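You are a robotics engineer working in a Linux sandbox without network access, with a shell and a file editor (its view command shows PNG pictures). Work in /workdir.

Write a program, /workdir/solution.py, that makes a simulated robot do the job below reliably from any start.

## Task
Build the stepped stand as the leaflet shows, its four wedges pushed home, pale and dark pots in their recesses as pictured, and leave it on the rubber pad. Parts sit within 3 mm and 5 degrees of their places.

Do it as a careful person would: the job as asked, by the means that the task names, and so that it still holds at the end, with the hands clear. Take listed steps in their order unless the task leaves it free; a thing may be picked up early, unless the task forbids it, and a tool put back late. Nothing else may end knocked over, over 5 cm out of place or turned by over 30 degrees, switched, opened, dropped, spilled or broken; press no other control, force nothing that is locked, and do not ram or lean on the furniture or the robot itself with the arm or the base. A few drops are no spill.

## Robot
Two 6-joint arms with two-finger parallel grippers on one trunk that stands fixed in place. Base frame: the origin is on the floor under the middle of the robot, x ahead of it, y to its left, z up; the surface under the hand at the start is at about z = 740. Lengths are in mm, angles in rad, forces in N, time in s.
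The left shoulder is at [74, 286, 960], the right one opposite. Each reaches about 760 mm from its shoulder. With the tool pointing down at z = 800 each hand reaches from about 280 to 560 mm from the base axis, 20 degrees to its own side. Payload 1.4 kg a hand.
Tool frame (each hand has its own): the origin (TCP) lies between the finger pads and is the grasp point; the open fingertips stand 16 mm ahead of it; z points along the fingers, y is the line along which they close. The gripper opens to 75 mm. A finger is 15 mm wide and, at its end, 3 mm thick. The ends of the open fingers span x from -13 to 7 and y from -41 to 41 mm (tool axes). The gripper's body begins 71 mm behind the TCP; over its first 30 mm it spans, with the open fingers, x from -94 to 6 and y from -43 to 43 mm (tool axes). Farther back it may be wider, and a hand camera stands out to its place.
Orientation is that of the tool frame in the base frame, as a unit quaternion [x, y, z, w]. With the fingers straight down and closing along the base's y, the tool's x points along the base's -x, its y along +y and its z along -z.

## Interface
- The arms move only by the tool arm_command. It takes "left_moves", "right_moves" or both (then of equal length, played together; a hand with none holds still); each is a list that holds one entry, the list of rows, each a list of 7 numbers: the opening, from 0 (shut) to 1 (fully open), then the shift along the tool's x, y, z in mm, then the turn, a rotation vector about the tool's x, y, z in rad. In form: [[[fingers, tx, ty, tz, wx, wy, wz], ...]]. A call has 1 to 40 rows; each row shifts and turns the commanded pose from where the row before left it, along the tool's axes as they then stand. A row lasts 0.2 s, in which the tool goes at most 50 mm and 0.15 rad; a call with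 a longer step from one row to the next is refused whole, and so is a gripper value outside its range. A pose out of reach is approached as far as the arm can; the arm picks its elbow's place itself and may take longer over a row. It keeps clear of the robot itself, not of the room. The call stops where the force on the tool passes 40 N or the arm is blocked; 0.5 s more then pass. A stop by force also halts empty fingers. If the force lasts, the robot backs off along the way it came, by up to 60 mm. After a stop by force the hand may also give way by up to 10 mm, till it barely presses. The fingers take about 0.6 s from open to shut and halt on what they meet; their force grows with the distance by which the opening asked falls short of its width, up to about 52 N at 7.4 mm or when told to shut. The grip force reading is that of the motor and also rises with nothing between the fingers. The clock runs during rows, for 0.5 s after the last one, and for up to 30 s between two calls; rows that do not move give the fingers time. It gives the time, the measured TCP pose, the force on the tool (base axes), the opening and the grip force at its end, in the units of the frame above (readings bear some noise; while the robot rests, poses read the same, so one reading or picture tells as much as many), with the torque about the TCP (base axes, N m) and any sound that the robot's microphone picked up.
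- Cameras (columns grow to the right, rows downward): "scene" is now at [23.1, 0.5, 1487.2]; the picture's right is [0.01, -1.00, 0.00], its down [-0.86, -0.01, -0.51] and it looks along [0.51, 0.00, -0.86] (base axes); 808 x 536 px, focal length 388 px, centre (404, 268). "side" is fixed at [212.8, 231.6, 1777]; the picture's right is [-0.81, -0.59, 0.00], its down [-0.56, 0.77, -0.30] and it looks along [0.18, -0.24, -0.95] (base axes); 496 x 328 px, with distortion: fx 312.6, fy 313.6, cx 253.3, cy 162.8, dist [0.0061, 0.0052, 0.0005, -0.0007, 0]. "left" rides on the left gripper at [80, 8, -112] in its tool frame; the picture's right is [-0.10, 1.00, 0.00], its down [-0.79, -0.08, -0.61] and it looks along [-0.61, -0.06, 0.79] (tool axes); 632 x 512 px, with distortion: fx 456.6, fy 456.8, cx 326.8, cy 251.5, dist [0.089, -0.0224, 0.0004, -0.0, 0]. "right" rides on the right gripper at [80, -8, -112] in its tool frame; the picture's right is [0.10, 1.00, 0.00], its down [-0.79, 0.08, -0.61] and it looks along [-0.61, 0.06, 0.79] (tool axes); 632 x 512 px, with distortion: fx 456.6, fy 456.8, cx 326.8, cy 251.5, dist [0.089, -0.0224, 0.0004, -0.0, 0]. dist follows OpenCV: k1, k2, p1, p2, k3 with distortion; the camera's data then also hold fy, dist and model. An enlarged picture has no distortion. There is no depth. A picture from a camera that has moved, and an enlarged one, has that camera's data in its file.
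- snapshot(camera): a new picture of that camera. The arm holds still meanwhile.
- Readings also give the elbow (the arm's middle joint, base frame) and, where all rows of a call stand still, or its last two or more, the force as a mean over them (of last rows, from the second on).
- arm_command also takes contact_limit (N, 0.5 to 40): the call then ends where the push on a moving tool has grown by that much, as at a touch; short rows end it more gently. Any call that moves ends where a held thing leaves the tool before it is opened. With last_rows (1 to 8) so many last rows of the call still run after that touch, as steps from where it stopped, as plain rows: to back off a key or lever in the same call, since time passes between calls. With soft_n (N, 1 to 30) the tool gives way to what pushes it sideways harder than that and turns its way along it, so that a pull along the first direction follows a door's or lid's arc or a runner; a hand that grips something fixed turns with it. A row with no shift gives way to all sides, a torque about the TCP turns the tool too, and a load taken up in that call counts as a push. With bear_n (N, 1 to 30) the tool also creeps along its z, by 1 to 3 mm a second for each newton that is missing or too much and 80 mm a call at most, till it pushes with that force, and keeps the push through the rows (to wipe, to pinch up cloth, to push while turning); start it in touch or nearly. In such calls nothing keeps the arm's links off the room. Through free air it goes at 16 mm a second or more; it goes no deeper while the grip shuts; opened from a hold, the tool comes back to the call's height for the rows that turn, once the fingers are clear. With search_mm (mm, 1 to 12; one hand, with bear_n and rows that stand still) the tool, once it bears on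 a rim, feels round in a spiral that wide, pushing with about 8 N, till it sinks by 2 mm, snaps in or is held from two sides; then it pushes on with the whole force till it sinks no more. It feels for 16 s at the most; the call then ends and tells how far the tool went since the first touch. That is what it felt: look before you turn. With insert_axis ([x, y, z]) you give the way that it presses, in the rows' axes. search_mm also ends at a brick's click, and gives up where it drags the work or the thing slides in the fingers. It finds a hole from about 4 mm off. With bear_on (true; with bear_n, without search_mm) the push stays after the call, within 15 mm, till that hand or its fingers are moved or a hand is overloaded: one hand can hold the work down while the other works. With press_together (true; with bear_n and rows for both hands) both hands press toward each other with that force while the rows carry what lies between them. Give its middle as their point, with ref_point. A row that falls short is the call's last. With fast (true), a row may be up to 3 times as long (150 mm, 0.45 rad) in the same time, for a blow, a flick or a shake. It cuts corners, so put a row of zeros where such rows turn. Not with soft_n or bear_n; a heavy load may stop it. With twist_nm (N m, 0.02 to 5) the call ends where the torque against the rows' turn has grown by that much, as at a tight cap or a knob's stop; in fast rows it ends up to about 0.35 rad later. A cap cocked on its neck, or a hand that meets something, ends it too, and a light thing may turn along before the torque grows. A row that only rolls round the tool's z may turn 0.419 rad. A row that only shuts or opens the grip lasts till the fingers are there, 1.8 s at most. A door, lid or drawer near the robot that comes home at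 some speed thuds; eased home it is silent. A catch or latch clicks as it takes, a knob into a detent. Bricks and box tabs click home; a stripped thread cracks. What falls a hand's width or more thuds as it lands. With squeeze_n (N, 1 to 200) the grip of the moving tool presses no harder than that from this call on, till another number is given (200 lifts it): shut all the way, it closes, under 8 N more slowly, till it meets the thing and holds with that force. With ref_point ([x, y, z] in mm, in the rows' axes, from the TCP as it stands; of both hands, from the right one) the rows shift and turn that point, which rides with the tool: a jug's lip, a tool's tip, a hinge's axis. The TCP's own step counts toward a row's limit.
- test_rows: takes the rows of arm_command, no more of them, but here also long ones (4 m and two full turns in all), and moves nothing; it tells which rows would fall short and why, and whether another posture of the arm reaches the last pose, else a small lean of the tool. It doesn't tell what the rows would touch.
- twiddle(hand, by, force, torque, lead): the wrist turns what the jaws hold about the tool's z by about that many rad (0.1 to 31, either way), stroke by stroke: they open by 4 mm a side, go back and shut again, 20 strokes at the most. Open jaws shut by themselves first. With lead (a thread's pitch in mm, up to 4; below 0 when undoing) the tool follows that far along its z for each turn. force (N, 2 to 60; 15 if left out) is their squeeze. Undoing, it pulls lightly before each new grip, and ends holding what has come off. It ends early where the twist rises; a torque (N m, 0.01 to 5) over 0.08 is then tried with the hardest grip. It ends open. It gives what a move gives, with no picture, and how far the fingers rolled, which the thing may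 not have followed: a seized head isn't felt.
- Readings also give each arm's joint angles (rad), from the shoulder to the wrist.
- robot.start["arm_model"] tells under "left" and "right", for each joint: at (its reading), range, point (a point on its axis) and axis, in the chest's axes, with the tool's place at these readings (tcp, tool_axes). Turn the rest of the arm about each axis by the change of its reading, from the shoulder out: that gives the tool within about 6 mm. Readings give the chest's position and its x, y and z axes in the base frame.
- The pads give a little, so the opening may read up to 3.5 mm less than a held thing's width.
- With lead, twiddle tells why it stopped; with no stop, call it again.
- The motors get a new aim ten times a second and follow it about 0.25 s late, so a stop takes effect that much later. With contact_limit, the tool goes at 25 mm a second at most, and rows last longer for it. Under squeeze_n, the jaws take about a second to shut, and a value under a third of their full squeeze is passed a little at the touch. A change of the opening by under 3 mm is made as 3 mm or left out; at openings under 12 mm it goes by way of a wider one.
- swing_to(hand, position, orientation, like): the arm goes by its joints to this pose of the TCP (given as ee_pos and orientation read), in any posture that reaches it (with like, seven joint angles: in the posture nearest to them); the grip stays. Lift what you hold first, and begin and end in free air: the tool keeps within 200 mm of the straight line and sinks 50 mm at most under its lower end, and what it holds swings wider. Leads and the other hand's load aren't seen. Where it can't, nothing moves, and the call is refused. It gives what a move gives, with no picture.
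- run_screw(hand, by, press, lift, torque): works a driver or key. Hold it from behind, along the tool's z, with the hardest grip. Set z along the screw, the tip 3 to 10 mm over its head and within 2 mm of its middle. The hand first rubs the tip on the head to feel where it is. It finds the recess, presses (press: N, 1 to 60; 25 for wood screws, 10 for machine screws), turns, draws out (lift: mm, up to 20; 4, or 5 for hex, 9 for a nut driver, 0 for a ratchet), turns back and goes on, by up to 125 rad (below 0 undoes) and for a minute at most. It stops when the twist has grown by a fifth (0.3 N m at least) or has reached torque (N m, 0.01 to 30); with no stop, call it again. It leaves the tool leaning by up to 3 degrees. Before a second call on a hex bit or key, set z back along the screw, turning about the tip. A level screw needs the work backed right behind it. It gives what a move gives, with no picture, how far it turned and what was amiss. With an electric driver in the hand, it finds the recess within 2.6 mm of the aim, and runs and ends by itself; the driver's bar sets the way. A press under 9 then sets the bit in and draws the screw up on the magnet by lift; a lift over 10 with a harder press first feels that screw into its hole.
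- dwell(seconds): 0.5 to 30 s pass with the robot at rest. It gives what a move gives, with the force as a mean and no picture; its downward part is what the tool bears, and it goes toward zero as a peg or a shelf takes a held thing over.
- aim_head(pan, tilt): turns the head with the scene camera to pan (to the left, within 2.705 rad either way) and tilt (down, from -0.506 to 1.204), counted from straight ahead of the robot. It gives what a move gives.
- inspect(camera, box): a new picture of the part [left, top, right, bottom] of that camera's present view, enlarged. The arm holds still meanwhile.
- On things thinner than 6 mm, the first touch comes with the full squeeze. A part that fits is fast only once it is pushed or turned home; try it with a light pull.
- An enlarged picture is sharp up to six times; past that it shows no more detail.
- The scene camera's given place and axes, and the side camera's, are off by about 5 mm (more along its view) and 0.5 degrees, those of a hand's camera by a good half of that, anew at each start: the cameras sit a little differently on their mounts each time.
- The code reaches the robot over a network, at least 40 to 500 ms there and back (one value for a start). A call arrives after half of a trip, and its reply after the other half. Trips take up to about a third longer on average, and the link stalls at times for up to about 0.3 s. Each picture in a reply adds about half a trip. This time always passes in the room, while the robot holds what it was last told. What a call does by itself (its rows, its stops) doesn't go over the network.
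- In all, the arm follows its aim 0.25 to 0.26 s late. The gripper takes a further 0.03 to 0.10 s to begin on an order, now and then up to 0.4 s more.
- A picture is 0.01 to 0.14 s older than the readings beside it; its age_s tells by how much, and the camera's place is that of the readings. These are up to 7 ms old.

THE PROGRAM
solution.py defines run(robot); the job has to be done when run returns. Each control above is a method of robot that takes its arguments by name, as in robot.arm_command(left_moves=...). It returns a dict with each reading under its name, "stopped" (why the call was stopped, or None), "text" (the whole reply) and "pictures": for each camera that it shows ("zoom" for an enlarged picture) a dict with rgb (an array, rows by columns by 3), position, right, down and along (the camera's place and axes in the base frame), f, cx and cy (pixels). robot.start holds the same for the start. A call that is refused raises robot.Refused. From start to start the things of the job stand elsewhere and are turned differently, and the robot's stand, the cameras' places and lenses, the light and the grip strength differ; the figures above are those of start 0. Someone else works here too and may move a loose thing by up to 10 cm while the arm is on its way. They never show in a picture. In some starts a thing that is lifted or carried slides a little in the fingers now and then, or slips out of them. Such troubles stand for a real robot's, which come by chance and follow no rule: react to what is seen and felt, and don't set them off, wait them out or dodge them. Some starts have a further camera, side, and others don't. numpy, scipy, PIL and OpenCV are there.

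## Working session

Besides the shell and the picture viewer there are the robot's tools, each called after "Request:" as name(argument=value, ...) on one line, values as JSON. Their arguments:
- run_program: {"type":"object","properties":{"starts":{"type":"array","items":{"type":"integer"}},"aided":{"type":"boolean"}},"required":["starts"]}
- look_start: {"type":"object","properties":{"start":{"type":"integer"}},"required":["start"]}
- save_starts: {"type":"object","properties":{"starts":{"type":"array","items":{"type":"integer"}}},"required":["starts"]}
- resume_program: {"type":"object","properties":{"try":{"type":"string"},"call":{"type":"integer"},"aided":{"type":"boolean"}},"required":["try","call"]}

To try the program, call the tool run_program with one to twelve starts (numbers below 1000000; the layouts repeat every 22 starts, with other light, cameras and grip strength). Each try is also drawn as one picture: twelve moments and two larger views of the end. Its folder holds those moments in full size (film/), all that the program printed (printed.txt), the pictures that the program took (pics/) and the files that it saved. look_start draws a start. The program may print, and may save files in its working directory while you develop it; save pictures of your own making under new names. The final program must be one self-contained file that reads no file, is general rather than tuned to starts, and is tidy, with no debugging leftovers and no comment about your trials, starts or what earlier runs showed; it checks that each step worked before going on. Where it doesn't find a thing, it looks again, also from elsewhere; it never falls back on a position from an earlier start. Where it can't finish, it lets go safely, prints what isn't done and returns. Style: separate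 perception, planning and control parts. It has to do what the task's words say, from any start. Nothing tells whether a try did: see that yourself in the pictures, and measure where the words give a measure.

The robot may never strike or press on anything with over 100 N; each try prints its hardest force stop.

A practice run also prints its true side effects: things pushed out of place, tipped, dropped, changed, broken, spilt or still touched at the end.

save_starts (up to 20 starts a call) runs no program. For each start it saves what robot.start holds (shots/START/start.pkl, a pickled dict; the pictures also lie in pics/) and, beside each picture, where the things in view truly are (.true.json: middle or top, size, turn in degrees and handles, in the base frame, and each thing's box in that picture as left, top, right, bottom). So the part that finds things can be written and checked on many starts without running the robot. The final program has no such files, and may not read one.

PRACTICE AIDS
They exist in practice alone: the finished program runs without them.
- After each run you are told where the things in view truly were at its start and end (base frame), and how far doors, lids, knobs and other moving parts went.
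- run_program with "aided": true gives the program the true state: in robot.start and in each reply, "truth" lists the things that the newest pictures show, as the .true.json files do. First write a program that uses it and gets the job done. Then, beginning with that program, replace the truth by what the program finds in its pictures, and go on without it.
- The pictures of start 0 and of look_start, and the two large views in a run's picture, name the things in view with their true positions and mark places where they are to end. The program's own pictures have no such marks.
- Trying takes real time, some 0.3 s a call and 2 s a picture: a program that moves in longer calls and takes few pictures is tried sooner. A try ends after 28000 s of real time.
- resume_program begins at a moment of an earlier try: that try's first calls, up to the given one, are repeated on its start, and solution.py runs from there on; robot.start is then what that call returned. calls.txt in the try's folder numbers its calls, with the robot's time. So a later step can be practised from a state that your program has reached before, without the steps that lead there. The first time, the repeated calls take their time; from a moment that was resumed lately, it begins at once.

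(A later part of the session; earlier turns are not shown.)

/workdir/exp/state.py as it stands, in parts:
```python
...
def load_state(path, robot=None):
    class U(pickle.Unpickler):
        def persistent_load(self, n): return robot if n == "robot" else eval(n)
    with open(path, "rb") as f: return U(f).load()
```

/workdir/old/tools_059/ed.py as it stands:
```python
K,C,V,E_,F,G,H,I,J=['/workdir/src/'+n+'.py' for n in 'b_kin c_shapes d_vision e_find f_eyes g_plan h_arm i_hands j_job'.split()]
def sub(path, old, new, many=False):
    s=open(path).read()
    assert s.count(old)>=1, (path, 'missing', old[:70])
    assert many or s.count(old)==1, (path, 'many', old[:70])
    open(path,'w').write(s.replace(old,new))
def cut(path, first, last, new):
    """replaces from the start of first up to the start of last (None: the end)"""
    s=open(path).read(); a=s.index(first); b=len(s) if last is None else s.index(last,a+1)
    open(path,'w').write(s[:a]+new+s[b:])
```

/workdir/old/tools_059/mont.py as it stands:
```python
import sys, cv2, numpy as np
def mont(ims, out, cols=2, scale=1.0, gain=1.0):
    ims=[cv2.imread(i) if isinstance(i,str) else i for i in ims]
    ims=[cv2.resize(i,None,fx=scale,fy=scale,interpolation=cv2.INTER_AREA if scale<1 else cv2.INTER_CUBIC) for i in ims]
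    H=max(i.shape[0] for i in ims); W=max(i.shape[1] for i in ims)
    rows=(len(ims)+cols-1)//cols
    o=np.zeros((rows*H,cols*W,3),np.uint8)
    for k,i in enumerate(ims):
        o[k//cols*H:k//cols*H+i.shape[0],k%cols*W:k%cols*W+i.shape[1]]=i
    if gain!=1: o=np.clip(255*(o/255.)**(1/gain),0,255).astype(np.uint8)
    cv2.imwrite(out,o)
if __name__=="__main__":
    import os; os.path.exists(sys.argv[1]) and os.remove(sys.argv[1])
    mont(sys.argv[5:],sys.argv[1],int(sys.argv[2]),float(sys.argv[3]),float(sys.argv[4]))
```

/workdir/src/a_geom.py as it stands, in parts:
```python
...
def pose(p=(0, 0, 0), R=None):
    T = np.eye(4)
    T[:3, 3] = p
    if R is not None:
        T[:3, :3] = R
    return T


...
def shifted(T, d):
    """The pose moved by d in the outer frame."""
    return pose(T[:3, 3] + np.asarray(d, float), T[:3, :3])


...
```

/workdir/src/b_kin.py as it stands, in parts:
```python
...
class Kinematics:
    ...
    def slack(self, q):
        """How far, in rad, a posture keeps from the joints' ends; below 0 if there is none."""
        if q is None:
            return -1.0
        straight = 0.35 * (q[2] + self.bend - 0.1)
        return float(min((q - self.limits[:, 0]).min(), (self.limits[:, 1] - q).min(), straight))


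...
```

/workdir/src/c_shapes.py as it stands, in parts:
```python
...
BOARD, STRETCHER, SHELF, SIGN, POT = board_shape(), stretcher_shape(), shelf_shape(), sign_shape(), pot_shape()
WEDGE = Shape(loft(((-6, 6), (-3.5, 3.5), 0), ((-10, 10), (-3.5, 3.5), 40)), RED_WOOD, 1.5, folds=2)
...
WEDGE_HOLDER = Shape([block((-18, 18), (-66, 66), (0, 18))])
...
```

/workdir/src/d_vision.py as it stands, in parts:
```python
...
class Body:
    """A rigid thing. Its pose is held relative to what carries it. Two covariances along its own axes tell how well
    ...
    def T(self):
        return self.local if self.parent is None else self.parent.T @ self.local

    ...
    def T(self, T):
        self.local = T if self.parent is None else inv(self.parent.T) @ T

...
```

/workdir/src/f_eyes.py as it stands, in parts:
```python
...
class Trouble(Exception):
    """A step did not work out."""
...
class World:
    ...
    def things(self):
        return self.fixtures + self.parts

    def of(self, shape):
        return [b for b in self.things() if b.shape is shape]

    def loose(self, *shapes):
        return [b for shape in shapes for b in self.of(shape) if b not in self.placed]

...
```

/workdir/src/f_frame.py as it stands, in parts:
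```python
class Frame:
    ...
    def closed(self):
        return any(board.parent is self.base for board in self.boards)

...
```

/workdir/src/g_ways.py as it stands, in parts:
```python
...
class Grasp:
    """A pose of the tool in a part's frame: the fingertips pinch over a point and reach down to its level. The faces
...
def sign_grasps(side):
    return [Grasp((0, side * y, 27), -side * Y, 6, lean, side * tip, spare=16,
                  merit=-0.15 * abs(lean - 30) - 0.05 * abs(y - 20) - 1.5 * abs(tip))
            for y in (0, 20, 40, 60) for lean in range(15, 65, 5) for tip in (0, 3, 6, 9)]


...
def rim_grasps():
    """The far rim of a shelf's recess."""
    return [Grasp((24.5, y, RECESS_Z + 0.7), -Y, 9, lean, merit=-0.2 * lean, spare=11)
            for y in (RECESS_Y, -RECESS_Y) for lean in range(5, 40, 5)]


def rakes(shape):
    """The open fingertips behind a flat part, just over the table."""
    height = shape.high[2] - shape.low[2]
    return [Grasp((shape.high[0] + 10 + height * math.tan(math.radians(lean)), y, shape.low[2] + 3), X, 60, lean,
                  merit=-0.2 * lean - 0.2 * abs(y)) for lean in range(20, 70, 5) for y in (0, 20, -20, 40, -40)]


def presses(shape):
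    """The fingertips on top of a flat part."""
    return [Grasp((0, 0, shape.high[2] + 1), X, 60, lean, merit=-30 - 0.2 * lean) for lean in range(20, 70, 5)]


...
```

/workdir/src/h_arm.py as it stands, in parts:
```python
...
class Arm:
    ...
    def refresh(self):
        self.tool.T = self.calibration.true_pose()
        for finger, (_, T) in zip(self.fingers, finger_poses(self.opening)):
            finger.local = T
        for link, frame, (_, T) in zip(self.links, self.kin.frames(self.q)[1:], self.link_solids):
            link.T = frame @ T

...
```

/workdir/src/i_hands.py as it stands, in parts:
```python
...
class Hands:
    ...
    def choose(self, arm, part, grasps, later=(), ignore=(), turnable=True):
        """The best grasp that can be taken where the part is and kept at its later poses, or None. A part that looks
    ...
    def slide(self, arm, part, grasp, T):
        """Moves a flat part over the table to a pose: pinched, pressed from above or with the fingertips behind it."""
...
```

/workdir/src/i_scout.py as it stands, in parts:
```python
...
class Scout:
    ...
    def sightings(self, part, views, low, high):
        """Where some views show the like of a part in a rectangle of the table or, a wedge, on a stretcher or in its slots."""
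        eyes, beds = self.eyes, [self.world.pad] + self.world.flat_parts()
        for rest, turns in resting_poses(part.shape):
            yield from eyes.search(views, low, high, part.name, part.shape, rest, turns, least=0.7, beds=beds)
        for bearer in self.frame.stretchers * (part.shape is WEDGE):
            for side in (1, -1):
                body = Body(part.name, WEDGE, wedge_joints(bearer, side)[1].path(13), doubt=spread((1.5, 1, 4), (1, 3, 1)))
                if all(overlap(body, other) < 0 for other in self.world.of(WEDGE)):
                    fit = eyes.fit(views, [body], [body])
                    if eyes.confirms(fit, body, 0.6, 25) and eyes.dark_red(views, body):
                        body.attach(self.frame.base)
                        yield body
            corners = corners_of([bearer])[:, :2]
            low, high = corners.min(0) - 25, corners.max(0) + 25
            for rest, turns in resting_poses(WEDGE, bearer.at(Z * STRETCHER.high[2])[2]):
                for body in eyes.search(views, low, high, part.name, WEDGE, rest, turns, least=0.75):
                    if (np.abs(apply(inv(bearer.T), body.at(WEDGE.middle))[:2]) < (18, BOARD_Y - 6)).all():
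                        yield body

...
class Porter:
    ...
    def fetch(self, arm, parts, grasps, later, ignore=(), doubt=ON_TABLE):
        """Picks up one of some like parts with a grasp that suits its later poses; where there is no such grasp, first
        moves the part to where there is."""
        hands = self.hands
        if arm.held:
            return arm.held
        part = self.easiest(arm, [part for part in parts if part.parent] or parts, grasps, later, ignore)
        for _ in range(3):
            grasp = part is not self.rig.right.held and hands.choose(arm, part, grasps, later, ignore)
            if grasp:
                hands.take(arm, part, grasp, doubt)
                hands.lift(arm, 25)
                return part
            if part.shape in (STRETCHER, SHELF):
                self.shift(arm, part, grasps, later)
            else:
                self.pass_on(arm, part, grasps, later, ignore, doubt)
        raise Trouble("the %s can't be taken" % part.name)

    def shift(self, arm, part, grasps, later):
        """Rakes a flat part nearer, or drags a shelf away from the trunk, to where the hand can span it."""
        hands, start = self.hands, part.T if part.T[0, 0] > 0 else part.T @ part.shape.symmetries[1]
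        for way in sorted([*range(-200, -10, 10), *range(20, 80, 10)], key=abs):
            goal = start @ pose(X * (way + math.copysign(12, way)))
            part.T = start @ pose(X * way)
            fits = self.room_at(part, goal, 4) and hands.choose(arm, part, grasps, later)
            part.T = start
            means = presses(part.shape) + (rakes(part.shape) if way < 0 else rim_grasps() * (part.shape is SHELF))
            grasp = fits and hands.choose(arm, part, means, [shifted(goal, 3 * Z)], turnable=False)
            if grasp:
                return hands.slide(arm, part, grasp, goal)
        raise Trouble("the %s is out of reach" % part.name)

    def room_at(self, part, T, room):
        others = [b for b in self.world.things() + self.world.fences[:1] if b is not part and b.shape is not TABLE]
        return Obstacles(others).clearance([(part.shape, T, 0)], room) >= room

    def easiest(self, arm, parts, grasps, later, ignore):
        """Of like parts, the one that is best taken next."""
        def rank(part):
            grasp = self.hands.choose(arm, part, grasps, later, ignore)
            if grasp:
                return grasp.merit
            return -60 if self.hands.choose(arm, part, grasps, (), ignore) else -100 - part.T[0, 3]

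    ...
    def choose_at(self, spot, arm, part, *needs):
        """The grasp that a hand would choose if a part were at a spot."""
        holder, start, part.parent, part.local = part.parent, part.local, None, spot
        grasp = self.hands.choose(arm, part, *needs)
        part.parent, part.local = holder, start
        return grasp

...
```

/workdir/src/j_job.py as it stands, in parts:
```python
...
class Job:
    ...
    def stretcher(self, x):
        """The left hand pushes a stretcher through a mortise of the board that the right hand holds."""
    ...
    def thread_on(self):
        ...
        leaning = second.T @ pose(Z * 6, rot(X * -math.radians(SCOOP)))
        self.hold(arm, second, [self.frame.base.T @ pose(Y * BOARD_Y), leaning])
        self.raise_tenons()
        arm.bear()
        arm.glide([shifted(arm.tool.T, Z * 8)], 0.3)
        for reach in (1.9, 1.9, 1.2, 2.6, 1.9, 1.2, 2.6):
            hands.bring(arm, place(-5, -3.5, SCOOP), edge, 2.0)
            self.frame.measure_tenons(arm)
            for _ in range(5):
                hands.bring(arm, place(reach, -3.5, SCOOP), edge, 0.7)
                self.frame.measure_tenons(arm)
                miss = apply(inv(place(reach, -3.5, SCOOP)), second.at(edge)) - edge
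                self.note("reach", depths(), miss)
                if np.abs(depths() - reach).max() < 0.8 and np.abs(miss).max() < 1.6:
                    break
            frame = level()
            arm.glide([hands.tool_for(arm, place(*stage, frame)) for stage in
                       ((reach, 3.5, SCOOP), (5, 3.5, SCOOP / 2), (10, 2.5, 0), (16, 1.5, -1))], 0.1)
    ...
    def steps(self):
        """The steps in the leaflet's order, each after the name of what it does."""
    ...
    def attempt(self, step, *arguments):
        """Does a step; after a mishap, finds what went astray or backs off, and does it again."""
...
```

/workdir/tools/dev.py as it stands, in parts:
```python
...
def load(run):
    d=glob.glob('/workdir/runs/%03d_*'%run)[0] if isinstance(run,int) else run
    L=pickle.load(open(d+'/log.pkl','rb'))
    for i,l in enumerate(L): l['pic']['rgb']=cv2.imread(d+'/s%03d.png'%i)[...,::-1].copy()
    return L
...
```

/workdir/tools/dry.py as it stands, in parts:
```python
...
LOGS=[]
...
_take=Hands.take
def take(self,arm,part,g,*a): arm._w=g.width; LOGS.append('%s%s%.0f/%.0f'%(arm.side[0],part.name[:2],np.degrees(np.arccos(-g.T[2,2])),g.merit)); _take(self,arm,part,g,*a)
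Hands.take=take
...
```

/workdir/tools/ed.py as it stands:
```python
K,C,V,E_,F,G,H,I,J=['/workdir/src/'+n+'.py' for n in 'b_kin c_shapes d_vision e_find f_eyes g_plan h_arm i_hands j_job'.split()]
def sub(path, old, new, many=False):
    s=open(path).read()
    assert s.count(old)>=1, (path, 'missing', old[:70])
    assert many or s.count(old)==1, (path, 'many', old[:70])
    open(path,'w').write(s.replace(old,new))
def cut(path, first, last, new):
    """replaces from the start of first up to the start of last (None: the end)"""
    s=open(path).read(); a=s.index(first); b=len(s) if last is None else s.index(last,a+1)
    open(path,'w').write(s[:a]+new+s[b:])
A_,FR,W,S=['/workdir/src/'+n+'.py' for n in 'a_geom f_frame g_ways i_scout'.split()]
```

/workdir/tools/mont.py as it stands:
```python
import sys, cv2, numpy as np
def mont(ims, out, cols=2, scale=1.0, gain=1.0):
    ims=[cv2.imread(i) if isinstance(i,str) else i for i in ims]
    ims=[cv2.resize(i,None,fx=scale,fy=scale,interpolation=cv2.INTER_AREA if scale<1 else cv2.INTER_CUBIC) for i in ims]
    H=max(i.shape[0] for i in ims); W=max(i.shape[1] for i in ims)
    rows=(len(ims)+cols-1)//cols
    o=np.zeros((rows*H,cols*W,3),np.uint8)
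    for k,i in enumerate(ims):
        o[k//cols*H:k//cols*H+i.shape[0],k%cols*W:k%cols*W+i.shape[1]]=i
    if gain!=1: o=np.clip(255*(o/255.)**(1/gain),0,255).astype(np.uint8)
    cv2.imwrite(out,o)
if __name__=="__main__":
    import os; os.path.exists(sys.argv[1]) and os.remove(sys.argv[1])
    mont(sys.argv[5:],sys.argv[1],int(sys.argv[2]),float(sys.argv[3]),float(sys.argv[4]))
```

```bash
cd /workdir && tools/span.sh 065_start109 73 84 170 "fit|stand_up"; cat src/b_kin.py; sed -n 1,219p src/c_shapes.py | grep -n "STAND_ON_PAD\|^PAD\|^STRETCHER\|^SHELF\|^BOARD\|^FRAME\|MORTISE_X\|STEP_X\|POST_X\|^RACK\|^SIGN\|^LEAFLET\|^WEDGE" | cut -c1-200; cat tools/fake.py
```

```text
[73] l 3 at [613 224.5 777.3] miss [-0.2 0.6 -0 ] F [-0.8 -0.2 0 ] o 46.00
[74] TROUBLE a place is out of reach
[74] > recover 
[75] l 2 at [604.6 224.7 778 ] miss [-0.5 -0 -0.2] F [-1.1 -0.7 0 ] o 46.00
[76] l 3 at [604.6 224.7 778 ] miss [0 0 0] F [-0.4 0.2 0.2] o 46.00
[76] > route 
[76] route [[300.0, 400.0, 1000.0]] 0.6s
[77] l 21 at [295.2 399.5 992.8] miss [4.8 0.5 7.2] F [-1.1 -1 -2.3] o 46.00
[78] l 3 at [302.1 400.9 1004.9] miss [-2.1 -0.9 -4.9] F [-0.2 0 -0.4] o 46.00
[79] l 3 at [301.8 399.2 1001.2] miss [-1.8 0.8 -1.2] F [0.6 0.4 0.3] o 46.00
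[79] found None
[79] > stretcher 
[79] > hold right board
[79] > review 
[80] > fetch left 
[80] > easiest left 
[80] > choose left stretcher 
[80] chose None 0.0s
[80] > choose left stretcher 
[80] chose None 0.0s
[80] > choose left stretcher 
[80] chose None 0.0s
[80] > choose left stretcher 
[80] chose None 0.0s
[80] > choose left stretcher 
[80] chose None 0.0s
[80] > shift left stretcher 
[80] TROUBLE the stretcher is out of reach
[80] > recover 
[81] l 2 at [301.6 397.9 1001.6] miss [0.2 1.3 -0.4] F [-1.1 -0.2 -1.2] o 46.00
[82] l 3 at [301.9 397.7 1001.7] miss [-0.3 0.1 -0.2] F [0.2 0.3 -0.4] o 46.00
[82] found None
[82] > stretcher 
[82] > hold right board
[82] > review 
[83] > fetch left 
[83] > easiest left 
[83] > choose left stretcher 
[83] chose None 0.0s
[83] > choose left stretcher 
[83] chose None 0.0s
[83] > choose left stretcher 
[83] chose None 0.0s
[83] > choose left stretcher 
[83] chose None 0.0s
[83] > choose left stretcher 
[83] chose None 0.0s
[83] > shift left stretcher 
[83] TROUBLE the stretcher is out of reach
[83] > recover 
[84] l 2 at [301.9 397.7 1001.7] miss [0 0 0] F [0.2 -0.4 0.4] o 46.00


# ---------------------------------------------------------------- the arms' kinematics

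class Kinematics:
    """Closed-form kinematics of one arm: a yaw joint, three pitch joints and a two-joint wrist."""

    def __init__(self, model, chest):
        keep = [0, 1, 3, 4, 5, 6]
        self.at = np.array(model["at"])[keep]
        self.limits = np.array(model["range"])[keep]
        self.points = np.array(model["point"])[keep] + chest
        self.axes = np.array([unit(model["axis"][i]) for i in keep])
        u, _, vt = np.linalg.svd(np.array(model["tool_axes"]).T)
        self.home = pose(np.array(model["tcp"]) + chest, u @ vt)
        p, a = self.points, self.axes
        wrist = p[4] + a[4] * ((p[5] - p[4]) @ a[4])
        self.wrist_in_tool = apply(inv(self.home), wrist)
        self.base = p[0]
        out = np.cross(a[1], Z)
        self.shoulder = np.array([(p[1] - p[0]) @ out, p[1][2]])
        self.lengths = [np.linalg.norm(v) for v in (p[2] - p[1], p[3] - p[2], wrist - p[3])]
        self.bend = math.atan2((p[3] - p[2]) @ out, (p[3] - p[2])[2]) - self.at[1] - self.at[2]
        self.signs = np.sign([a[0][2], a[4] @ out, -a[5] @ self.home[:3, 2]])

    def frames(self, q):
        """The motion of each link from the model's posture to posture q."""
        T, result = np.eye(4), []
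        for p, a, angle in zip(self.points, self.axes, np.asarray(q) - self.at):
            R = rot(a * angle)
            T = T @ pose(p - R @ p, R)
            result.append(T)
        return result

    def forward(self, q):
        return self.frames(q)[-1] @ self.home

    def jacobian(self, q):
        frames = self.frames(q)
        tcp = (frames[-1] @ self.home)[:3, 3]
        axes = np.array([T[:3, :3] @ a for T, a in zip(frames, self.axes)])
        places = np.array([apply(T, p) for T, p in zip(frames, self.points)])
        return np.vstack([np.cross(axes, tcp - places).T, axes.T])

    def inverse(self, T):
        """Joint angles for a tool pose, or None where it is too far or too near."""
        wrist = apply(T, self.wrist_in_tool)
        dx, dy = wrist[:2] - self.base[:2]
        heading = math.atan2(dy, dx)
        out = np.array([math.cos(heading), math.sin(heading), 0.0])
        side = np.array([-out[1], out[0], 0.0])
        z = T[:3, 2]
        pitch = math.atan2(z @ out, z[2]) % (2 * math.pi)
        upper, fore, drop = self.lengths
        r = math.hypot(dx, dy) - self.shoulder[0] - drop * math.sin(pitch)
        h = wrist[2] - self.shoulder[1] - drop * math.cos(pitch)
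        c = (r * r + h * h - upper ** 2 - fore ** 2) / (2 * upper * fore)
        if abs(c) >= 1:
            return None
        elbow = math.acos(c)
        q2 = math.atan2(r, h) - math.atan2(fore * math.sin(elbow), upper + fore * c)
        q3 = elbow - self.bend
        swing = math.asin(max(-1.0, min(1.0, z @ side)))
        back = math.cos(pitch) * out - math.sin(pitch) * Z
        roll = math.atan2(np.cross(back, T[:3, 0]) @ z, back @ T[:3, 0])
        return np.array([self.signs[0] * heading, q2, q3, pitch - q2 - q3,
                         math.pi / 2 + self.signs[1] * swing, -self.signs[2] * roll])

    def slack(self, q):
        """How far, in rad, a posture keeps from the joints' ends; below 0 if there is none."""
        if q is None:
            return -1.0
        straight = 0.35 * (q[2] + self.bend - 0.1)
        return float(min((q - self.limits[:, 0]).min(), (self.limits[:, 1] - q).min(), straight))


class Calibration:
    """What lies between an arm's readings and its true tool pose, learnt from what the hand's camera sees.

    The state holds a shift and a turn of the base, the joints' offsets, a shift of the tool, and a local rest that
    fades as the arm moves on."""

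    BACKLASH = 0.002
    LOCAL = np.array([0.7] * 3 + [0.0028] * 3)

    def __init__(self, kinematics, usual):
        self.kin = kinematics
        self.state = np.zeros(21)
        self.state[7] = 0.008
        spreads = np.r_[5.0, 5.0, 3.0, 0.006, 0.006, 0.01, 0.009, 0.012, 0.016, 0.035, 0.03, 0.045, [2.0] * 3, self.LOCAL]
        mix = np.eye(21)
        mix[:3, 8:12] = -kinematics.jacobian(usual)[:3, 2:]
        self.doubt = (mix * spreads ** 2) @ mix.T
        self.drift = self.doubt / 4000
        self.play = 0.0
        self.q = self.read = None

    def follow(self, q, read):
        """Takes in a new reading."""
        if self.q is not None:
            self.play = float(np.clip(self.play - (q[0] - self.q[0]), -self.BACKLASH, self.BACKLASH))
            d, w = gap(self.read, read)
            way = np.linalg.norm(d) / 80 + np.linalg.norm(w) / 0.4
            fade = np.r_[np.ones(15), [math.exp(-way - 0.1) if way else 1.0] * 6]
            self.state *= fade
            self.doubt *= np.outer(fade, fade)
            self.doubt += np.diag((1 - fade ** 2) * np.r_[np.zeros(15), self.LOCAL ** 2]) + min(way, 1) * self.drift
        self.q, self.read = q, read

    def _parts(self):
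        x, base = self.state, self.kin.base
        offsets = x[6:12] + np.eye(6)[0] * self.play
        return shifted(turned(np.eye(4), x[3:6], base), x[:3]), offsets, pose(x[12:15] + x[15:18], rot(x[18:]))

    def true_pose(self):
        base, offsets, tool = self._parts()
        return base @ self.kin.forward(self.q + offsets) @ inv(self.kin.forward(self.q)) @ self.read @ tool

    def posture_for(self, T):
        """The joint readings at which the tool truly has this pose, or None."""
        base, offsets, tool = self._parts()
        q = self.kin.inverse(inv(base) @ T @ inv(tool))
        return None if q is None else q - offsets

    def _sensitivity(self):
        back = block_diag(*[self.read[:3, :3].T] * 2)
        base = np.block([[np.eye(3), -skew(self.read[:3, 3] - self.kin.base)], [np.zeros((3, 3)), np.eye(3)]])
        return np.hstack([back @ base, back @ self.kin.jacobian(self.q), np.eye(6)[:, :3], np.eye(6)])

    def tool_doubt(self):
        A = self._sensitivity()
        return A @ self.doubt @ A.T

    def learn(self, seen, doubt):
        """Takes in where a fit, begun from true_pose and tool_doubt, has put the tool, and its remaining doubt."""
        def error():
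            T = inv(self.true_pose()) @ seen
            return np.r_[T[:3, 3], rotvec(T)]

        self.doubt *= np.clip(error() @ np.linalg.solve(self.tool_doubt(), error()) / 12, 1, 3)
        A, before = self._sensitivity(), self.tool_doubt()
        gain = self.doubt @ A.T @ np.linalg.inv(before)
        for _ in range(2):
            self.state += gain @ error()
        self.doubt -= gain @ (before - doubt) @ gain.T
110:BOARD_Y = 86.0
111:STEP_X, STEP_Z = (-74.5, -12.5, 49.5), (58.0, 90.0, 122.0)
112:MORTISE_X, MORTISE_Z = (-64.5, 59.5), 28.0
113:POST_X, SLOT_Z = 93.0, 183.0
118:WEDGE_TAPER, WEDGE_HOME, SLOT_END = 5.7, 18.5, 107.7
125:    a, b = MORTISE_X
129:    solids += [slab((STEP_X[i] - 31, 105.5), STEP_Z[i - 1:i + 1]) for i in (1, 2)]
130:    for x, z in zip(STEP_X, STEP_Z):
134:    solids += [s + (POST_X, 0, 0) for s in mirrored(prong, 0)]
175:BOARD, STRETCHER, SHELF, SIGN, POT = board_shape(), stretcher_shape(), shelf_shape(), sign_shape(), pot_shape()
176:WEDGE = Shape(loft(((-6, 6), (-3.5, 3.5), 0), ((-10, 10), (-3.5, 3.5), 40)), RED_WOOD, 1.5, folds=2)
178:FRAME_PLACES = [-Y * BOARD_Y, Y * BOARD_Y] + [(x, 0, MORTISE_Z - 1) for x in MORTISE_X]
179:FRAME = Shape(np.vstack([shape.solids + place for shape, place in zip([BOARD] * 2 + [STRETCHER] * 2, FRAME_PLACES)]))
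180:STAND_ON_PAD = pose((-10, -14, 0))
181:PAD = Shape([block((-125, 125), (-135, 135), (-4, 0))], GREY, spacing=5.0)
183:RACK = Shape([block((-80, 80.5), y, (0, z))
185:WEDGE_HOLDER = Shape([block((-18, 18), (-66, 66), (0, 18))])
186:SIGN_RIB = Shape([block((-16, -3.8), (-50, 50), (0, 16.7))])
187:SIGN_HOLDER = Shape([block((-16, 16), (-50, 50), (0, 5))] + mirrored(SIGN_RIB.solids, 0))
188:LEAFLET = Shape([prism([(0, 0), (3, 0), (146, 268), (143, 268)], 1, -210, 210)], GREY, spacing=8.0)
from scene import *
LAY=pickle.load(open('/workdir/tools/layouts.pkl','rb'))
class FakeRobot:
    def __init__(s,st): s.start=pickle.load(open('/workdir/shots/%d/start.pkl'%st,'rb'))
def put(arm,T):
    arm.q=arm.posture(T); arm.read=arm.kin.forward(arm.q); arm.calibration.follow(arm.q,arm.read); arm.refresh()
def fake(st):
    job=Job(FakeRobot(st)); w=job.world; L=LAY[st]; p=L['p']; S=truth_scene(st)
    w.set_pad(pose((*p,744)))
    w.parts+=[Body('board',BOARD,b.T) for b in S['board']]+[Body('shelf',SHELF,T) for _,T in L['sh']]+[Body('stretcher',STRETCHER,T) for _,T in L['sr']]+[Body('pot',POT,T) for _,T in L['po']]
    w.parts+=[Body('wedge',WEDGE,b.T) for b in S['wedge']]+[Body('sign',SIGN,pose((p[0]+175,p[1],745)))]
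    w.fixtures+=[Body('rack',RACK,pose((p[0]-16,p[1]-205,740))),Body('wh',WEDGE_HOLDER,pose((p[0]+155,p[1]-310,740))),Body('sh',SIGN_HOLDER,pose((p[0]+175,p[1],740))),Body('leaflet',LEAFLET,pose((p[0]+255,p[1]+30,740)))]
    for a in job.rig.arms: put(a,job.hands.rest_pose(a))
    return job
def frame(job,off):
    w=job.world; S=w.pad.T@pose((*off,0))
    for b,s in zip(w.of(BOARD),(-1,1)): b.T=S@pose(Y*s*BOARD_Y)
    for b,x in zip(w.of(STRETCHER),MORTISE_X): b.T=S@pose((x,0,27))
    return S
```

```bash
cd /workdir && ls tools shots; cat tools/dev.py exp/state.py | head -70; python3 - <<'E'
import pickle, numpy as np
L=pickle.load(open('/workdir/tools/layouts.pkl','rb'))
for k in sorted(L):
    l=L[k]; print(k,l['p'],'sr',[np.round(T[:2,3]).astype(int).tolist() for _,T in l['sr']],'sh',[int(T[0,3]) for _,T in l['sh']],'far pot',max(int(np.linalg.norm(T[:2,3]-(74,-286))) for _,T in l['po']))
E
```

```text
shots:
0
1
10
11
12
13
14
15
16
17
18
19
2
3
4
5
6
7
8
9

tools:
T4.npy
attrs.py
b1.py
b2.py
b3.py
b4.py
b5.py
brief.sh
build.sh
bundle.py
cam7.pkl
crop.py
dev.py
dry.py
ed.py
fake.py
falls.py
final.py
flex.py
ft.py
ft2.py
innov.py
ins.py
k1.py
k2.py
layouts.pkl
lean.py
m1.py
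m2.py
m3.py
mont.py
ms.py
notes.sh
p1.py
p2.py
p3.py
p4.py
p5.py
p6.py
pic.py
py
qs.py
rect.py
replay.py
resume.sh
scene.py
scene7.py
score.py
sg1.py
sg2.py
span.sh
sv.py
t.py
t1.py
t106.py
t2.py
t3.py
t4.py
t5.py
t56.py
t58.py
t6.py
t63.py
t7.py
t9.py
t91.py
tour.pkl
tr.py
tt.py
u1.py
u2.py
u3.py
u4.py
u5.py
u6.py
u7.py
unused.py
v1.py
v2.py
w0.py
w1.py
w2.py
we.py
we2.py
wes.py
wf.py
wg.py
wr.py
ws.py
wt.py
import glob, pickle, time, json, sys
for _f in sorted(glob.glob('/workdir/src/*.py')): exec(compile(open(_f).read(), _f, 'exec'))
from mont import mont
np.set_printoptions(precision=2, suppress=True, linewidth=200)
def camT(p):
    R=np.array([p['right'],p['down'],p['along']]).T
    u,_,vt=np.linalg.svd(R); return pose(p['position'],u@vt)
def load(run):
    d=glob.glob('/workdir/runs/%03d_*'%run)[0] if isinstance(run,int) else run
    L=pickle.load(open(d+'/log.pkl','rb'))
    for i,l in enumerate(L): l['pic']['rgb']=cv2.imread(d+'/s%03d.png'%i)[...,::-1].copy()
    return L
def draw(fit, view, scale=1.0, gain=1.3):
    im=np.clip(255*(view.rgb[...,::-1]/255.)**(1/gain),0,255).astype(np.uint8)
    im=cv2.resize(im,None,fx=scale,fy=scale,interpolation=cv2.INTER_CUBIC); k=0
    for t in fit.traces:
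        v=fit.votes[k:k+len(t)]; k+=len(t)
        if t.view is not view: continue
        for p,s in zip(view.project(t.body.at(t.local))[0],v):
            c=(0,255,0) if s>0.5 else (0,255,255) if s>0.2 else (0,0,255)
            cv2.circle(im,tuple(np.rint(((p+.5)*scale-.5)*16).astype(int)),16,c,-1,cv2.LINE_AA,4)
    return im
def show(b):
    T=b.T; return '%s %s %s'%(b.name,np.round(T[:3,3],2),np.round(np.degrees(rotvec(T)),2))
exec(open('/workdir/exp/state.py').read())
def P6(T): return '%s %s' % (T[:3, 3], np.degrees(rotvec(T)))


import pickle
def _known(): return {id(v): k for k, v in globals().items() if isinstance(v, Shape) or (isinstance(v, type) and v.__module__ == Job.__module__)} | {id(f): "FINGERS[%d]" % i for i, f in enumerate(FINGERS)}
def save_state(job, path):
    names = _known() | {id(job.rig.robot): "robot"}
    class P(pickle.Pickler):
        def persistent_id(self, o): return names.get(id(o))
    with open(path, "wb") as f: P(f).dump(job)
def load_state(path, robot=None):
    class U(pickle.Unpickler):
        def persistent_load(self, n): return robot if n == "robot" else eval(n)
    with open(path, "rb") as f: return U(f).load()
0 [415.   0.] sr [[568, 265], [630, 211]] sh [402, 491, 315] far pot 564
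1 [415. -50.] sr [[570, 220], [628, 194]] sh [314, 402, 500] far pot 594
2 [415. -50.] sr [[629, 215], [574, 221]] sh [305, 491, 407] far pot 599
3 [ 315. -100.] sr [[468, 171], [570, 93]] sh [391, 304, 209] far pot 503
4 [415.   0.] sr [[626, 274], [576, 253]] sh [312, 408, 498] far pot 637
5 [365. -50.] sr [[590, 196], [522, 224]] sh [271, 441, 360] far pot 564
6 [365.   0.] sr [[578, 300], [522, 248]] sh [441, 246, 352] far pot 538
7 [415.   0.] sr [[568, 265], [622, 272]] sh [402, 314, 485] far pot 584
8 [415.   0.] sr [[629, 254], [569, 252]] sh [314, 414, 497] far pot 558
9 [365. -50.] sr [[518, 220], [586, 160]] sh [358, 276, 442] far pot 624
10 [415. -50.] sr [[557, 102], [650, 254]] sh [413, 494, 323] far pot 642
11 [415.   0.] sr [[570, 252], [641, 313]] sh [402, 306, 497] far pot 651
12 [415. -50.] sr [[629, 215], [574, 209]] sh [491, 311, 410] far pot 630
13 [ 365. -100.] sr [[570, 178], [502, 162]] sh [364, 441, 264] far pot 589
14 [ 415. -100.] sr [[575, 170], [636, 184]] sh [306, 491, 402] far pot 562
15 [315.   0.] sr [[468, 265], [547, 114]] sh [313, 404, 203] far pot 496
16 [415.   0.] sr [[630, 186], [563, 268]] sh [393, 300, 488] far pot 613
17 [365. -50.] sr [[572, 200], [514, 214]] sh [352, 258, 436] far pot 593
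18 [415.   0.] sr [[629, 265], [570, 259]] sh [317, 402, 489] far pot 603
19 [365. -50.] sr [[513, 218], [568, 206]] sh [357, 265, 445] far pot 588
```

```bash
cd /workdir/tools && cat > dry2.py <<'E'
"""Dry-plans the job from a saved state (taken before the wedges were found)."""
from dry import *
def dry2(run,call,step,seed=0):
    job=load_state('/workdir/runs/%s/state_%d.pkl'%(run,call),None); w=job.world; LOGS.clear(); rng=np.random.default_rng(seed)
    p=w.pad.T[:2,3]
    for a in job.rig.arms:
        if seed: a.calibration.state[:]=0
        a.refresh()
    if not w.of(WEDGE):
        H=w.pad.T@pose((155,-310,-4)); w.fixtures.append(Body('wh',WEDGE_HOLDER,H))
        w.parts+=[Body('wedge',WEDGE,H@pose((0,y,5))) for y in (51,17,-17,-51)]
    pots=w.of(POT); job.pale=[pots[i] for i in rng.permutation(6)[:3]]; job.sort_pots=lambda:None
    t=time.time(); res='ok'
    for i,(name,*s) in list(enumerate(job.steps()))[step:]:
        LOGS.append('|%d'%i)
        try: job.attempt(*s)
        except Exception as e:
            res='FAIL %s %r'%([f.name for f in traceback.extract_tb(e.__traceback__)],e)
            if '-k' not in sys.argv: break
            LOGS.append('FAILED')
    print(run,np.round(p),'%.0fs'%(time.time()-t),res,' '.join(LOGS),flush=True)
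    return job
if __name__=='__main__':
    dry2(sys.argv[1],*map(int,[a for a in sys.argv[2:] if a[0]!='-']))
E
cat > t.py <<'E'
from dry import *
job=load_state('/workdir/runs/065_start109/state_57.pkl',None); w=job.world
for b in w.things(): print(b.name,P6(b.T))
arm=job.left; arm.calibration.state[:]=0
def reach(g,y=210):
    for x in range(800,400,-2):
        if all(arm.slack(shifted(pose((x,y,746))@g.T,Z*u))>0.12 for u in (3,45)): return x
print('span',[(lean,tip,reach(Grasp((0,15,-4.5),-Y,32,lean,tip))) for lean in (15,30,45) for tip in (0,9,15)])
print('rake',[(int(np.degrees(np.arccos(-g.T[2,2]))+.5),reach(g)) for g in rakes(STRETCHER)[::5]])
print('press',[(int(np.degrees(np.arccos(-g.T[2,2]))+.5),reach(g)) for g in presses(STRETCHER)])
E
python3 t.py
```

```text
pad [465.66 -55.9  744.  ] [-0.   -0.   -0.03]
table [465.66 -55.9  744.  ] [-0.   -0.   -0.03]
rack [ 451.22 -260.92  740.  ] [-0.03  0.01 -0.02]
sign holder [641.28 -55.98 740.  ] [ 0.   -0.01 -0.1 ]
leaflet [728.96  42.72 740.  ] [-0.   -0.    2.94]
board [ 450.39 -286.89  745.  ] [-0.05  0.02 -0.15]
board [ 452.78 -157.07  743.95] [-0.11  0.53 -0.25]
shelf [355.88 212.52 740.  ] [ 0.   -0.01  0.67]
shelf [433.33 216.05 740.  ] [ 0.   -0.01 -0.04]
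shelf [531.38 215.67 740.  ] [ 0.01 -0.01 -2.4 ]
stretcher [680.48 209.09 746.  ] [ 0.   -0.02 -0.14]
stretcher [616.86 204.18 746.  ] [ 0.01 -0.03  7.18]
pot [ 427.78 -352.77  740.  ] [  0.    -0.01 -27.78]
pot [ 351.18 -336.98  740.  ] [ 0.    0.   -7.25]
pot [ 382.81 -442.37  740.  ] [-0.    0.    2.56]
pot [ 552.94 -432.62  740.  ] [-0.01  0.   22.35]
pot [ 466.03 -446.33  740.  ] [-0.    0.01 24.03]
pot [ 719.73 -373.37  740.  ] [  0.    -0.   -31.67]
sign [641.59 -55.97 744.98] [ 0.01 -0.48 -0.05]
span [(15, 0, 572), (15, 9, 612), (15, 15, 640), (30, 0, 578), (30, 9, 616), (30, 15, 642), (45, 0, 576), (45, 9, 612), (45, 15, 636)]
rake [(20, 582), (25, 604), (30, 624), (35, 646), (40, 664), (45, 682), (50, 698), (55, 712), (60, 722), (65, 730)]
press [(20, 612), (25, 634), (30, 656), (35, 678), (40, 700), (45, 720), (50, 738), (55, 756), (60, 770), (65, 782)]
```

```bash
cd /workdir && python3 - <<'E'
exec(open('/workdir/tools/ed.py').read())
cut(S,'    def shift(self, arm, part, grasps, later):','    def room_at(self, part, T, room):','''    def shift(self, arm, part, grasps, later):
        """Rakes a flat part nearer, or drags a shelf away from the trunk, to where the hand can span it; if there is no
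        room for that, rakes the parts before it closer together."""
        for way in sorted([*range(-200, -10, 10), *range(20, 80, 10)], key=abs):
            if self.slid(arm, part, way + math.copysign(12, way),
                         lambda goal: self.choose_at(goal @ pose(X * -math.copysign(12, way)), arm, part, grasps, later)):
                return
        before = [other for other in self.world.loose(STRETCHER, SHELF) if other.T[0, 3] < part.T[0, 3]]
        for other, way in itertools.product(sorted(before, key=lambda b: -b.T[0, 3]), range(-45, -10, 5)):
            if self.slid(arm, other, way, lambda goal: self.room_at(other, goal, 8)):
                return
        raise Trouble("the %s is out of reach" % part.name)

    def slid(self, arm, part, way, suits):
        """Slides a flat part so far across its length, if it can be done and the place suits; tells whether it did."""
        part.T = part.T if part.T[0, 0] > 0 else part.T @ part.shape.symmetries[1]
        goal = part.T @ pose(X * way)
        means = presses(part.shape) + (rakes(part.shape) if way < 0 else rim_grasps() * (part.shape is SHELF))
        grasp = self.room_at(part, goal, 4) and suits(goal) \\
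            and self.hands.choose(arm, part, means, [shifted(goal, 3 * Z)], turnable=False)
        if grasp:
            self.hands.slide(arm, part, grasp, goal)
        return bool(grasp)

''')
sub(S,'''        for _ in range(3):
            grasp = part is not self.rig.right.held''','''        for _ in range(5):
            grasp = part is not self.rig.right.held''')
sub(S,'"""Where some views show the like of a part in a rectangle of the table or, a wedge, on a stretcher or in its slots."""','"""Where some views show the like of a part: in a rectangle of the table or, a wedge, on or in a stretcher."""')
sub(K,'straight = 0.35 * (q[2] + self.bend - 0.1)','straight = 0.35 * (q[2] + self.bend - 0.2)')
E
cd tools && sed -i "s|^def take(self,arm,part,g,\*a): arm._w=g.width; LOGS.append('%s%s%.0f/%.0f'%(arm.side\[0\],part.name\[:2\],np.degrees(np.arccos(-g.T\[2,2\])),g.merit));|def take(self,arm,part,g,*a): arm._w=g.width; LOGS.append('%s%s%.0f/%.0f(%.2f)'%(arm.side[0],part.name[:2],np.degrees(np.arccos(-g.T[2,2])),g.merit,arm.slack(part.T@g.T)));|" dry.py && grep -c "arm.slack(part.T@g.T)" dry.py && timeout 550 python3 dry2.py 065_start109 57 4 1 -k
```

```text
1
065_start109 [466. -56.] 118s FAIL ['dry2', 'attempt', 'attempt', 'pot', 'fetch', 'pass_on'] Trouble("the pot can't be brought to its place") |4 lst36/-14(0.18) |5 R[38. 20. -3.]72/45 lst36/-14(0.15) |6 rbo40/-2(0.61) |7 rbo35/-1(0.52) lbo35/-1(0.44) |8 |9 |10 rwe38/-1(0.36) |11 rwe32/-0(0.29) lwe56/-3(0.36) |12 rwe32/-0(0.28) rwe8/-0(0.30) |13 rwe34/-0(0.29) lwe56/-3(0.36) |14 lsh30/-1(0.60) |15 lsh35/-1(0.50) |16 TROUBLE the shelf is out of reach TROUBLE the shelf is out of reach TROUBLE the shelf is out of reach TROUBLE the shelf is out of reach TROUBLE the shelf is out of reach FAILED |17 TROUBLE the sign can't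 be brought to its place TROUBLE the sign can't be brought to its place TROUBLE the sign can't be brought to its place TROUBLE the sign can't be brought to its place TROUBLE the sign can't be brought to its place FAILED |18 |19 TROUBLE the pot can't be brought to its place TROUBLE the pot can't be brought to its place TROUBLE the pot can't be brought to its place TROUBLE the pot can't be brought to its place TROUBLE the pot can't be brought to its place FAILED |20 rpo55/-23(0.50) |21 rpo25/-0(0.54) |22 rpo25/-0(0.60) |23 rpo35/-2(0.59) |24 rpo55/-4(0.19) |25
```

```bash
cd /workdir/tools && cat > t.py <<'E'
from dry import *
job=load_state('/workdir/runs/065_start109/state_57.pkl',None); w=job.world
for a in job.rig.arms: a.calibration.state[:]=0
np.set_printoptions(precision=2)
L,R=job.rig.arms
print(L.kin.limits.T, L.kin.lengths, L.kin.shoulder, L.kin.wrist_in_tool)
for sx,sy in ((405,-64),(405,-114),(455,-64),(446,-64),(446,-14),(455,-114),(455,-14)):
    print('stand',sx,sy)
    for name,gs,T in (('shelf2',lambda s:[Grasp((0,y,1.5),-Y,58,lean,tip) for y in (-10,0,10,35) for lean in range(15,50,5) for tip in (0,3,6)] if s>0 else [],pose((sx+49.5,sy,744+132+14))),
                  ('sign',sign_grasps,pose((sx+93,sy,744+183+34)))):
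        for arm in (L,R):
            best={}
            for g in gs(arm.sign):
                s=arm.slack(T@g.closed); tip=round(np.degrees(np.arcsin(abs(g.T[2,1]))))
                if s>best.get(tip,(-9,))[0]: best[tip]=(round(s,2),round(np.degrees(np.arccos(-g.closed[2,2]))),g.point[1])
            if best: print('  ',name,arm.side,best)
for x,y in ((591,-50),(641,-50),(641,0),(641,-100)):
  for arm in (L,R):
    best={}
    for g in sign_grasps(arm.sign):
        s=min(arm.slack(pose((x,y,745+u))@g.T) for u in (3,45)); tip=round(np.degrees(np.arcsin(abs(g.T[2,1]))))
        if s>best.get(tip,(-9,))[0]: best[tip]=(round(s,2),round(np.degrees(np.arccos(-g.closed[2,2]))),g.point[1])
    print('pick sign',x,y,arm.side,best)
E
python3 t.py; sed -n '/^def sign_shape/,/^def pot_shape/p;/^def shelf_shape/,/^def sign_shape/p' ../src/c_shapes.py
```

```text
[[-2.58 -1.54  0.03 -1.54  0.03 -2.06]
 [ 3.02  2.06  3.05  1.54  3.11  2.06]] [np.float64(263.9523820691908), np.float64(252.250133795802), np.float64(73.9381685683795)] [ 20.03 959.8 ] [ -43.96   -0.04 -166.26]
stand 405 -64
   shelf2 left {0: (0.33, 45, np.float64(35.0)), 3: (0.32, 45, np.float64(35.0)), 6: (0.32, 45, np.float64(35.0))}
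   sign left {0: (0.23, 60, np.float64(60.0)), 3: (0.23, 60, np.float64(60.0)), 6: (0.23, 60, np.float64(60.0)), 9: (0.23, 60, np.float64(60.0))}
   sign right {0: (0.25, 60, np.float64(0.0)), 3: (0.25, 60, np.float64(0.0)), 6: (0.25, 60, np.float64(0.0)), 9: (0.24, 60, np.float64(-20.0))}
stand 405 -114
   shelf2 left {0: (0.27, 45, np.float64(35.0)), 3: (0.27, 45, np.float64(35.0)), 6: (0.26, 45, np.float64(35.0))}
   sign left {0: (0.2, 60, np.float64(60.0)), 3: (0.2, 60, np.float64(60.0)), 6: (0.2, 60, np.float64(60.0)), 9: (0.19, 60, np.float64(60.0))}
   sign right {0: (0.23, 60, np.float64(0.0)), 3: (0.23, 60, np.float64(0.0)), 6: (0.23, 60, np.float64(0.0)), 9: (0.23, 60, np.float64(0.0))}
stand 455 -64
   shelf2 left {0: (0.2, 45, np.float64(35.0)), 3: (0.19, 45, np.float64(35.0)), 6: (0.19, 45, np.float64(35.0))}
   sign left {0: (0.01, 60, np.float64(60.0)), 3: (0.01, 60, np.float64(60.0)), 6: (0.0, 60, np.float64(60.0)), 9: (-0.0, 60, np.float64(60.0))}
   sign right {0: (0.04, 60, np.float64(0.0)), 3: (0.04, 60, np.float64(0.0)), 6: (0.04, 60, np.float64(0.0)), 9: (0.04, 60, np.float64(0.0))}
stand 446 -64
   shelf2 left {0: (0.22, 45, np.float64(35.0)), 3: (0.22, 45, np.float64(35.0)), 6: (0.22, 45, np.float64(35.0))}
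   sign left {0: (0.08, 60, np.float64(60.0)), 3: (0.08, 60, np.float64(60.0)), 6: (0.07, 60, np.float64(60.0)), 9: (0.07, 60, np.float64(60.0))}
   sign right {0: (0.1, 60, np.float64(0.0)), 3: (0.1, 60, np.float64(0.0)), 6: (0.1, 60, np.float64(0.0)), 9: (0.09, 60, np.float64(0.0))}
stand 446 -14
   shelf2 left {0: (0.27, 45, np.float64(35.0)), 3: (0.27, 45, np.float64(35.0)), 6: (0.27, 45, np.float64(35.0))}
   sign left {0: (0.1, 60, np.float64(60.0)), 3: (0.1, 60, np.float64(60.0)), 6: (0.1, 60, np.float64(60.0)), 9: (0.1, 60, np.float64(60.0))}
   sign right {0: (0.1, 60, np.float64(-40.0)), 3: (0.1, 60, np.float64(-20.0)), 6: (0.1, 60, np.float64(-40.0)), 9: (0.1, 60, np.float64(-40.0))}
stand 455 -114
   shelf2 left {0: (0.11, 45, np.float64(35.0)), 3: (0.11, 45, np.float64(35.0)), 6: (0.11, 45, np.float64(35.0))}
   sign left {0: (-1.0, 15, np.float64(0.0)), 3: (-1.0, 15, np.float64(0.0)), 6: (-1.0, 15, np.float64(0.0)), 9: (-1.0, 15, np.float64(0.0))}
   sign right {0: (-0.0, 60, np.float64(0.0)), 3: (-0.01, 60, np.float64(0.0)), 6: (-0.01, 60, np.float64(0.0)), 9: (-0.01, 60, np.float64(0.0))}
stand 455 -14
   shelf2 left {0: (0.25, 45, np.float64(35.0)), 3: (0.24, 45, np.float64(35.0)), 6: (0.24, 45, np.float64(35.0))}
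   sign left {0: (0.05, 60, np.float64(60.0)), 3: (0.04, 60, np.float64(60.0)), 6: (0.04, 60, np.float64(60.0)), 9: (0.04, 60, np.float64(60.0))}
   sign right {0: (0.05, 60, np.float64(-40.0)), 3: (0.04, 60, np.float64(-40.0)), 6: (0.04, 60, np.float64(-40.0)), 9: (0.04, 60, np.float64(-20.0))}
pick sign 591 -50 left {0: (0.08, 60, np.float64(60.0)), 3: (0.13, 60, np.float64(60.0)), 6: (0.17, 60, np.float64(60.0)), 9: (0.2, 60, np.float64(60.0))}
pick sign 591 -50 right {0: (0.1, 60, np.float64(0.0)), 3: (0.15, 60, np.float64(0.0)), 6: (0.19, 60, np.float64(0.0)), 9: (0.22, 60, np.float64(-40.0))}
pick sign 641 -50 left {0: (-1.0, 15, np.float64(0.0)), 3: (-1.0, 15, np.float64(0.0)), 6: (-1.0, 15, np.float64(0.0)), 9: (-1.0, 15, np.float64(0.0))}
pick sign 641 -50 right {0: (-1.0, 15, np.float64(0.0)), 3: (-1.0, 15, np.float64(0.0)), 6: (-1.0, 15, np.float64(0.0)), 9: (-1.0, 15, np.float64(0.0))}
pick sign 641 0 left {0: (-1.0, 15, np.float64(0.0)), 3: (-1.0, 15, np.float64(0.0)), 6: (-1.0, 15, np.float64(0.0)), 9: (-1.0, 15, np.float64(0.0))}
pick sign 641 0 right {0: (-1.0, 15, np.float64(0.0)), 3: (-1.0, 15, np.float64(0.0)), 6: (-1.0, 15, np.float64(0.0)), 9: (-1.0, 15, np.float64(0.0))}
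pick sign 641 -100 left {0: (-1.0, 15, np.float64(0.0)), 3: (-1.0, 15, np.float64(0.0)), 6: (-1.0, 15, np.float64(0.0)), 9: (-1.0, 15, np.float64(0.0))}
pick sign 641 -100 right {0: (-1.0, 15, np.float64(0.0)), 3: (-1.0, 15, np.float64(0.0)), 6: (-1.0, 15, np.float64(0.0)), 9: (-1.0, 15, np.float64(0.0))}
def shelf_shape():
    x, z = (-29, 29), (0, 10)
    half = [block(x, (60, BOARD_Y - 6.8), z), block(x, (BOARD_Y + 6.8, 108), z), block((-20, 20), (20, 60), (0, RECESS_Z))]
    half += mirrored([block((20, 29), (20, 60), z), block((10.8, 29), (BOARD_Y - 6.8, BOARD_Y + 6.8), z)], 0)
    return Shape([block(x, (-20, 20), z)] + mirrored(half, 1), folds=2)


def sign_shape():
def sign_shape():
    x, z = (-3, 3), (0, NOTCH_DEPTH)
    return Shape([block(x, (-108, 108), (NOTCH_DEPTH, 45.3)), block(x, (7 - BOARD_Y, BOARD_Y - 7), z)]
                 + mirrored([block(x, (BOARD_Y + 7, 108), z)], 1), DEEP_GREEN)


def pot_shape():
```

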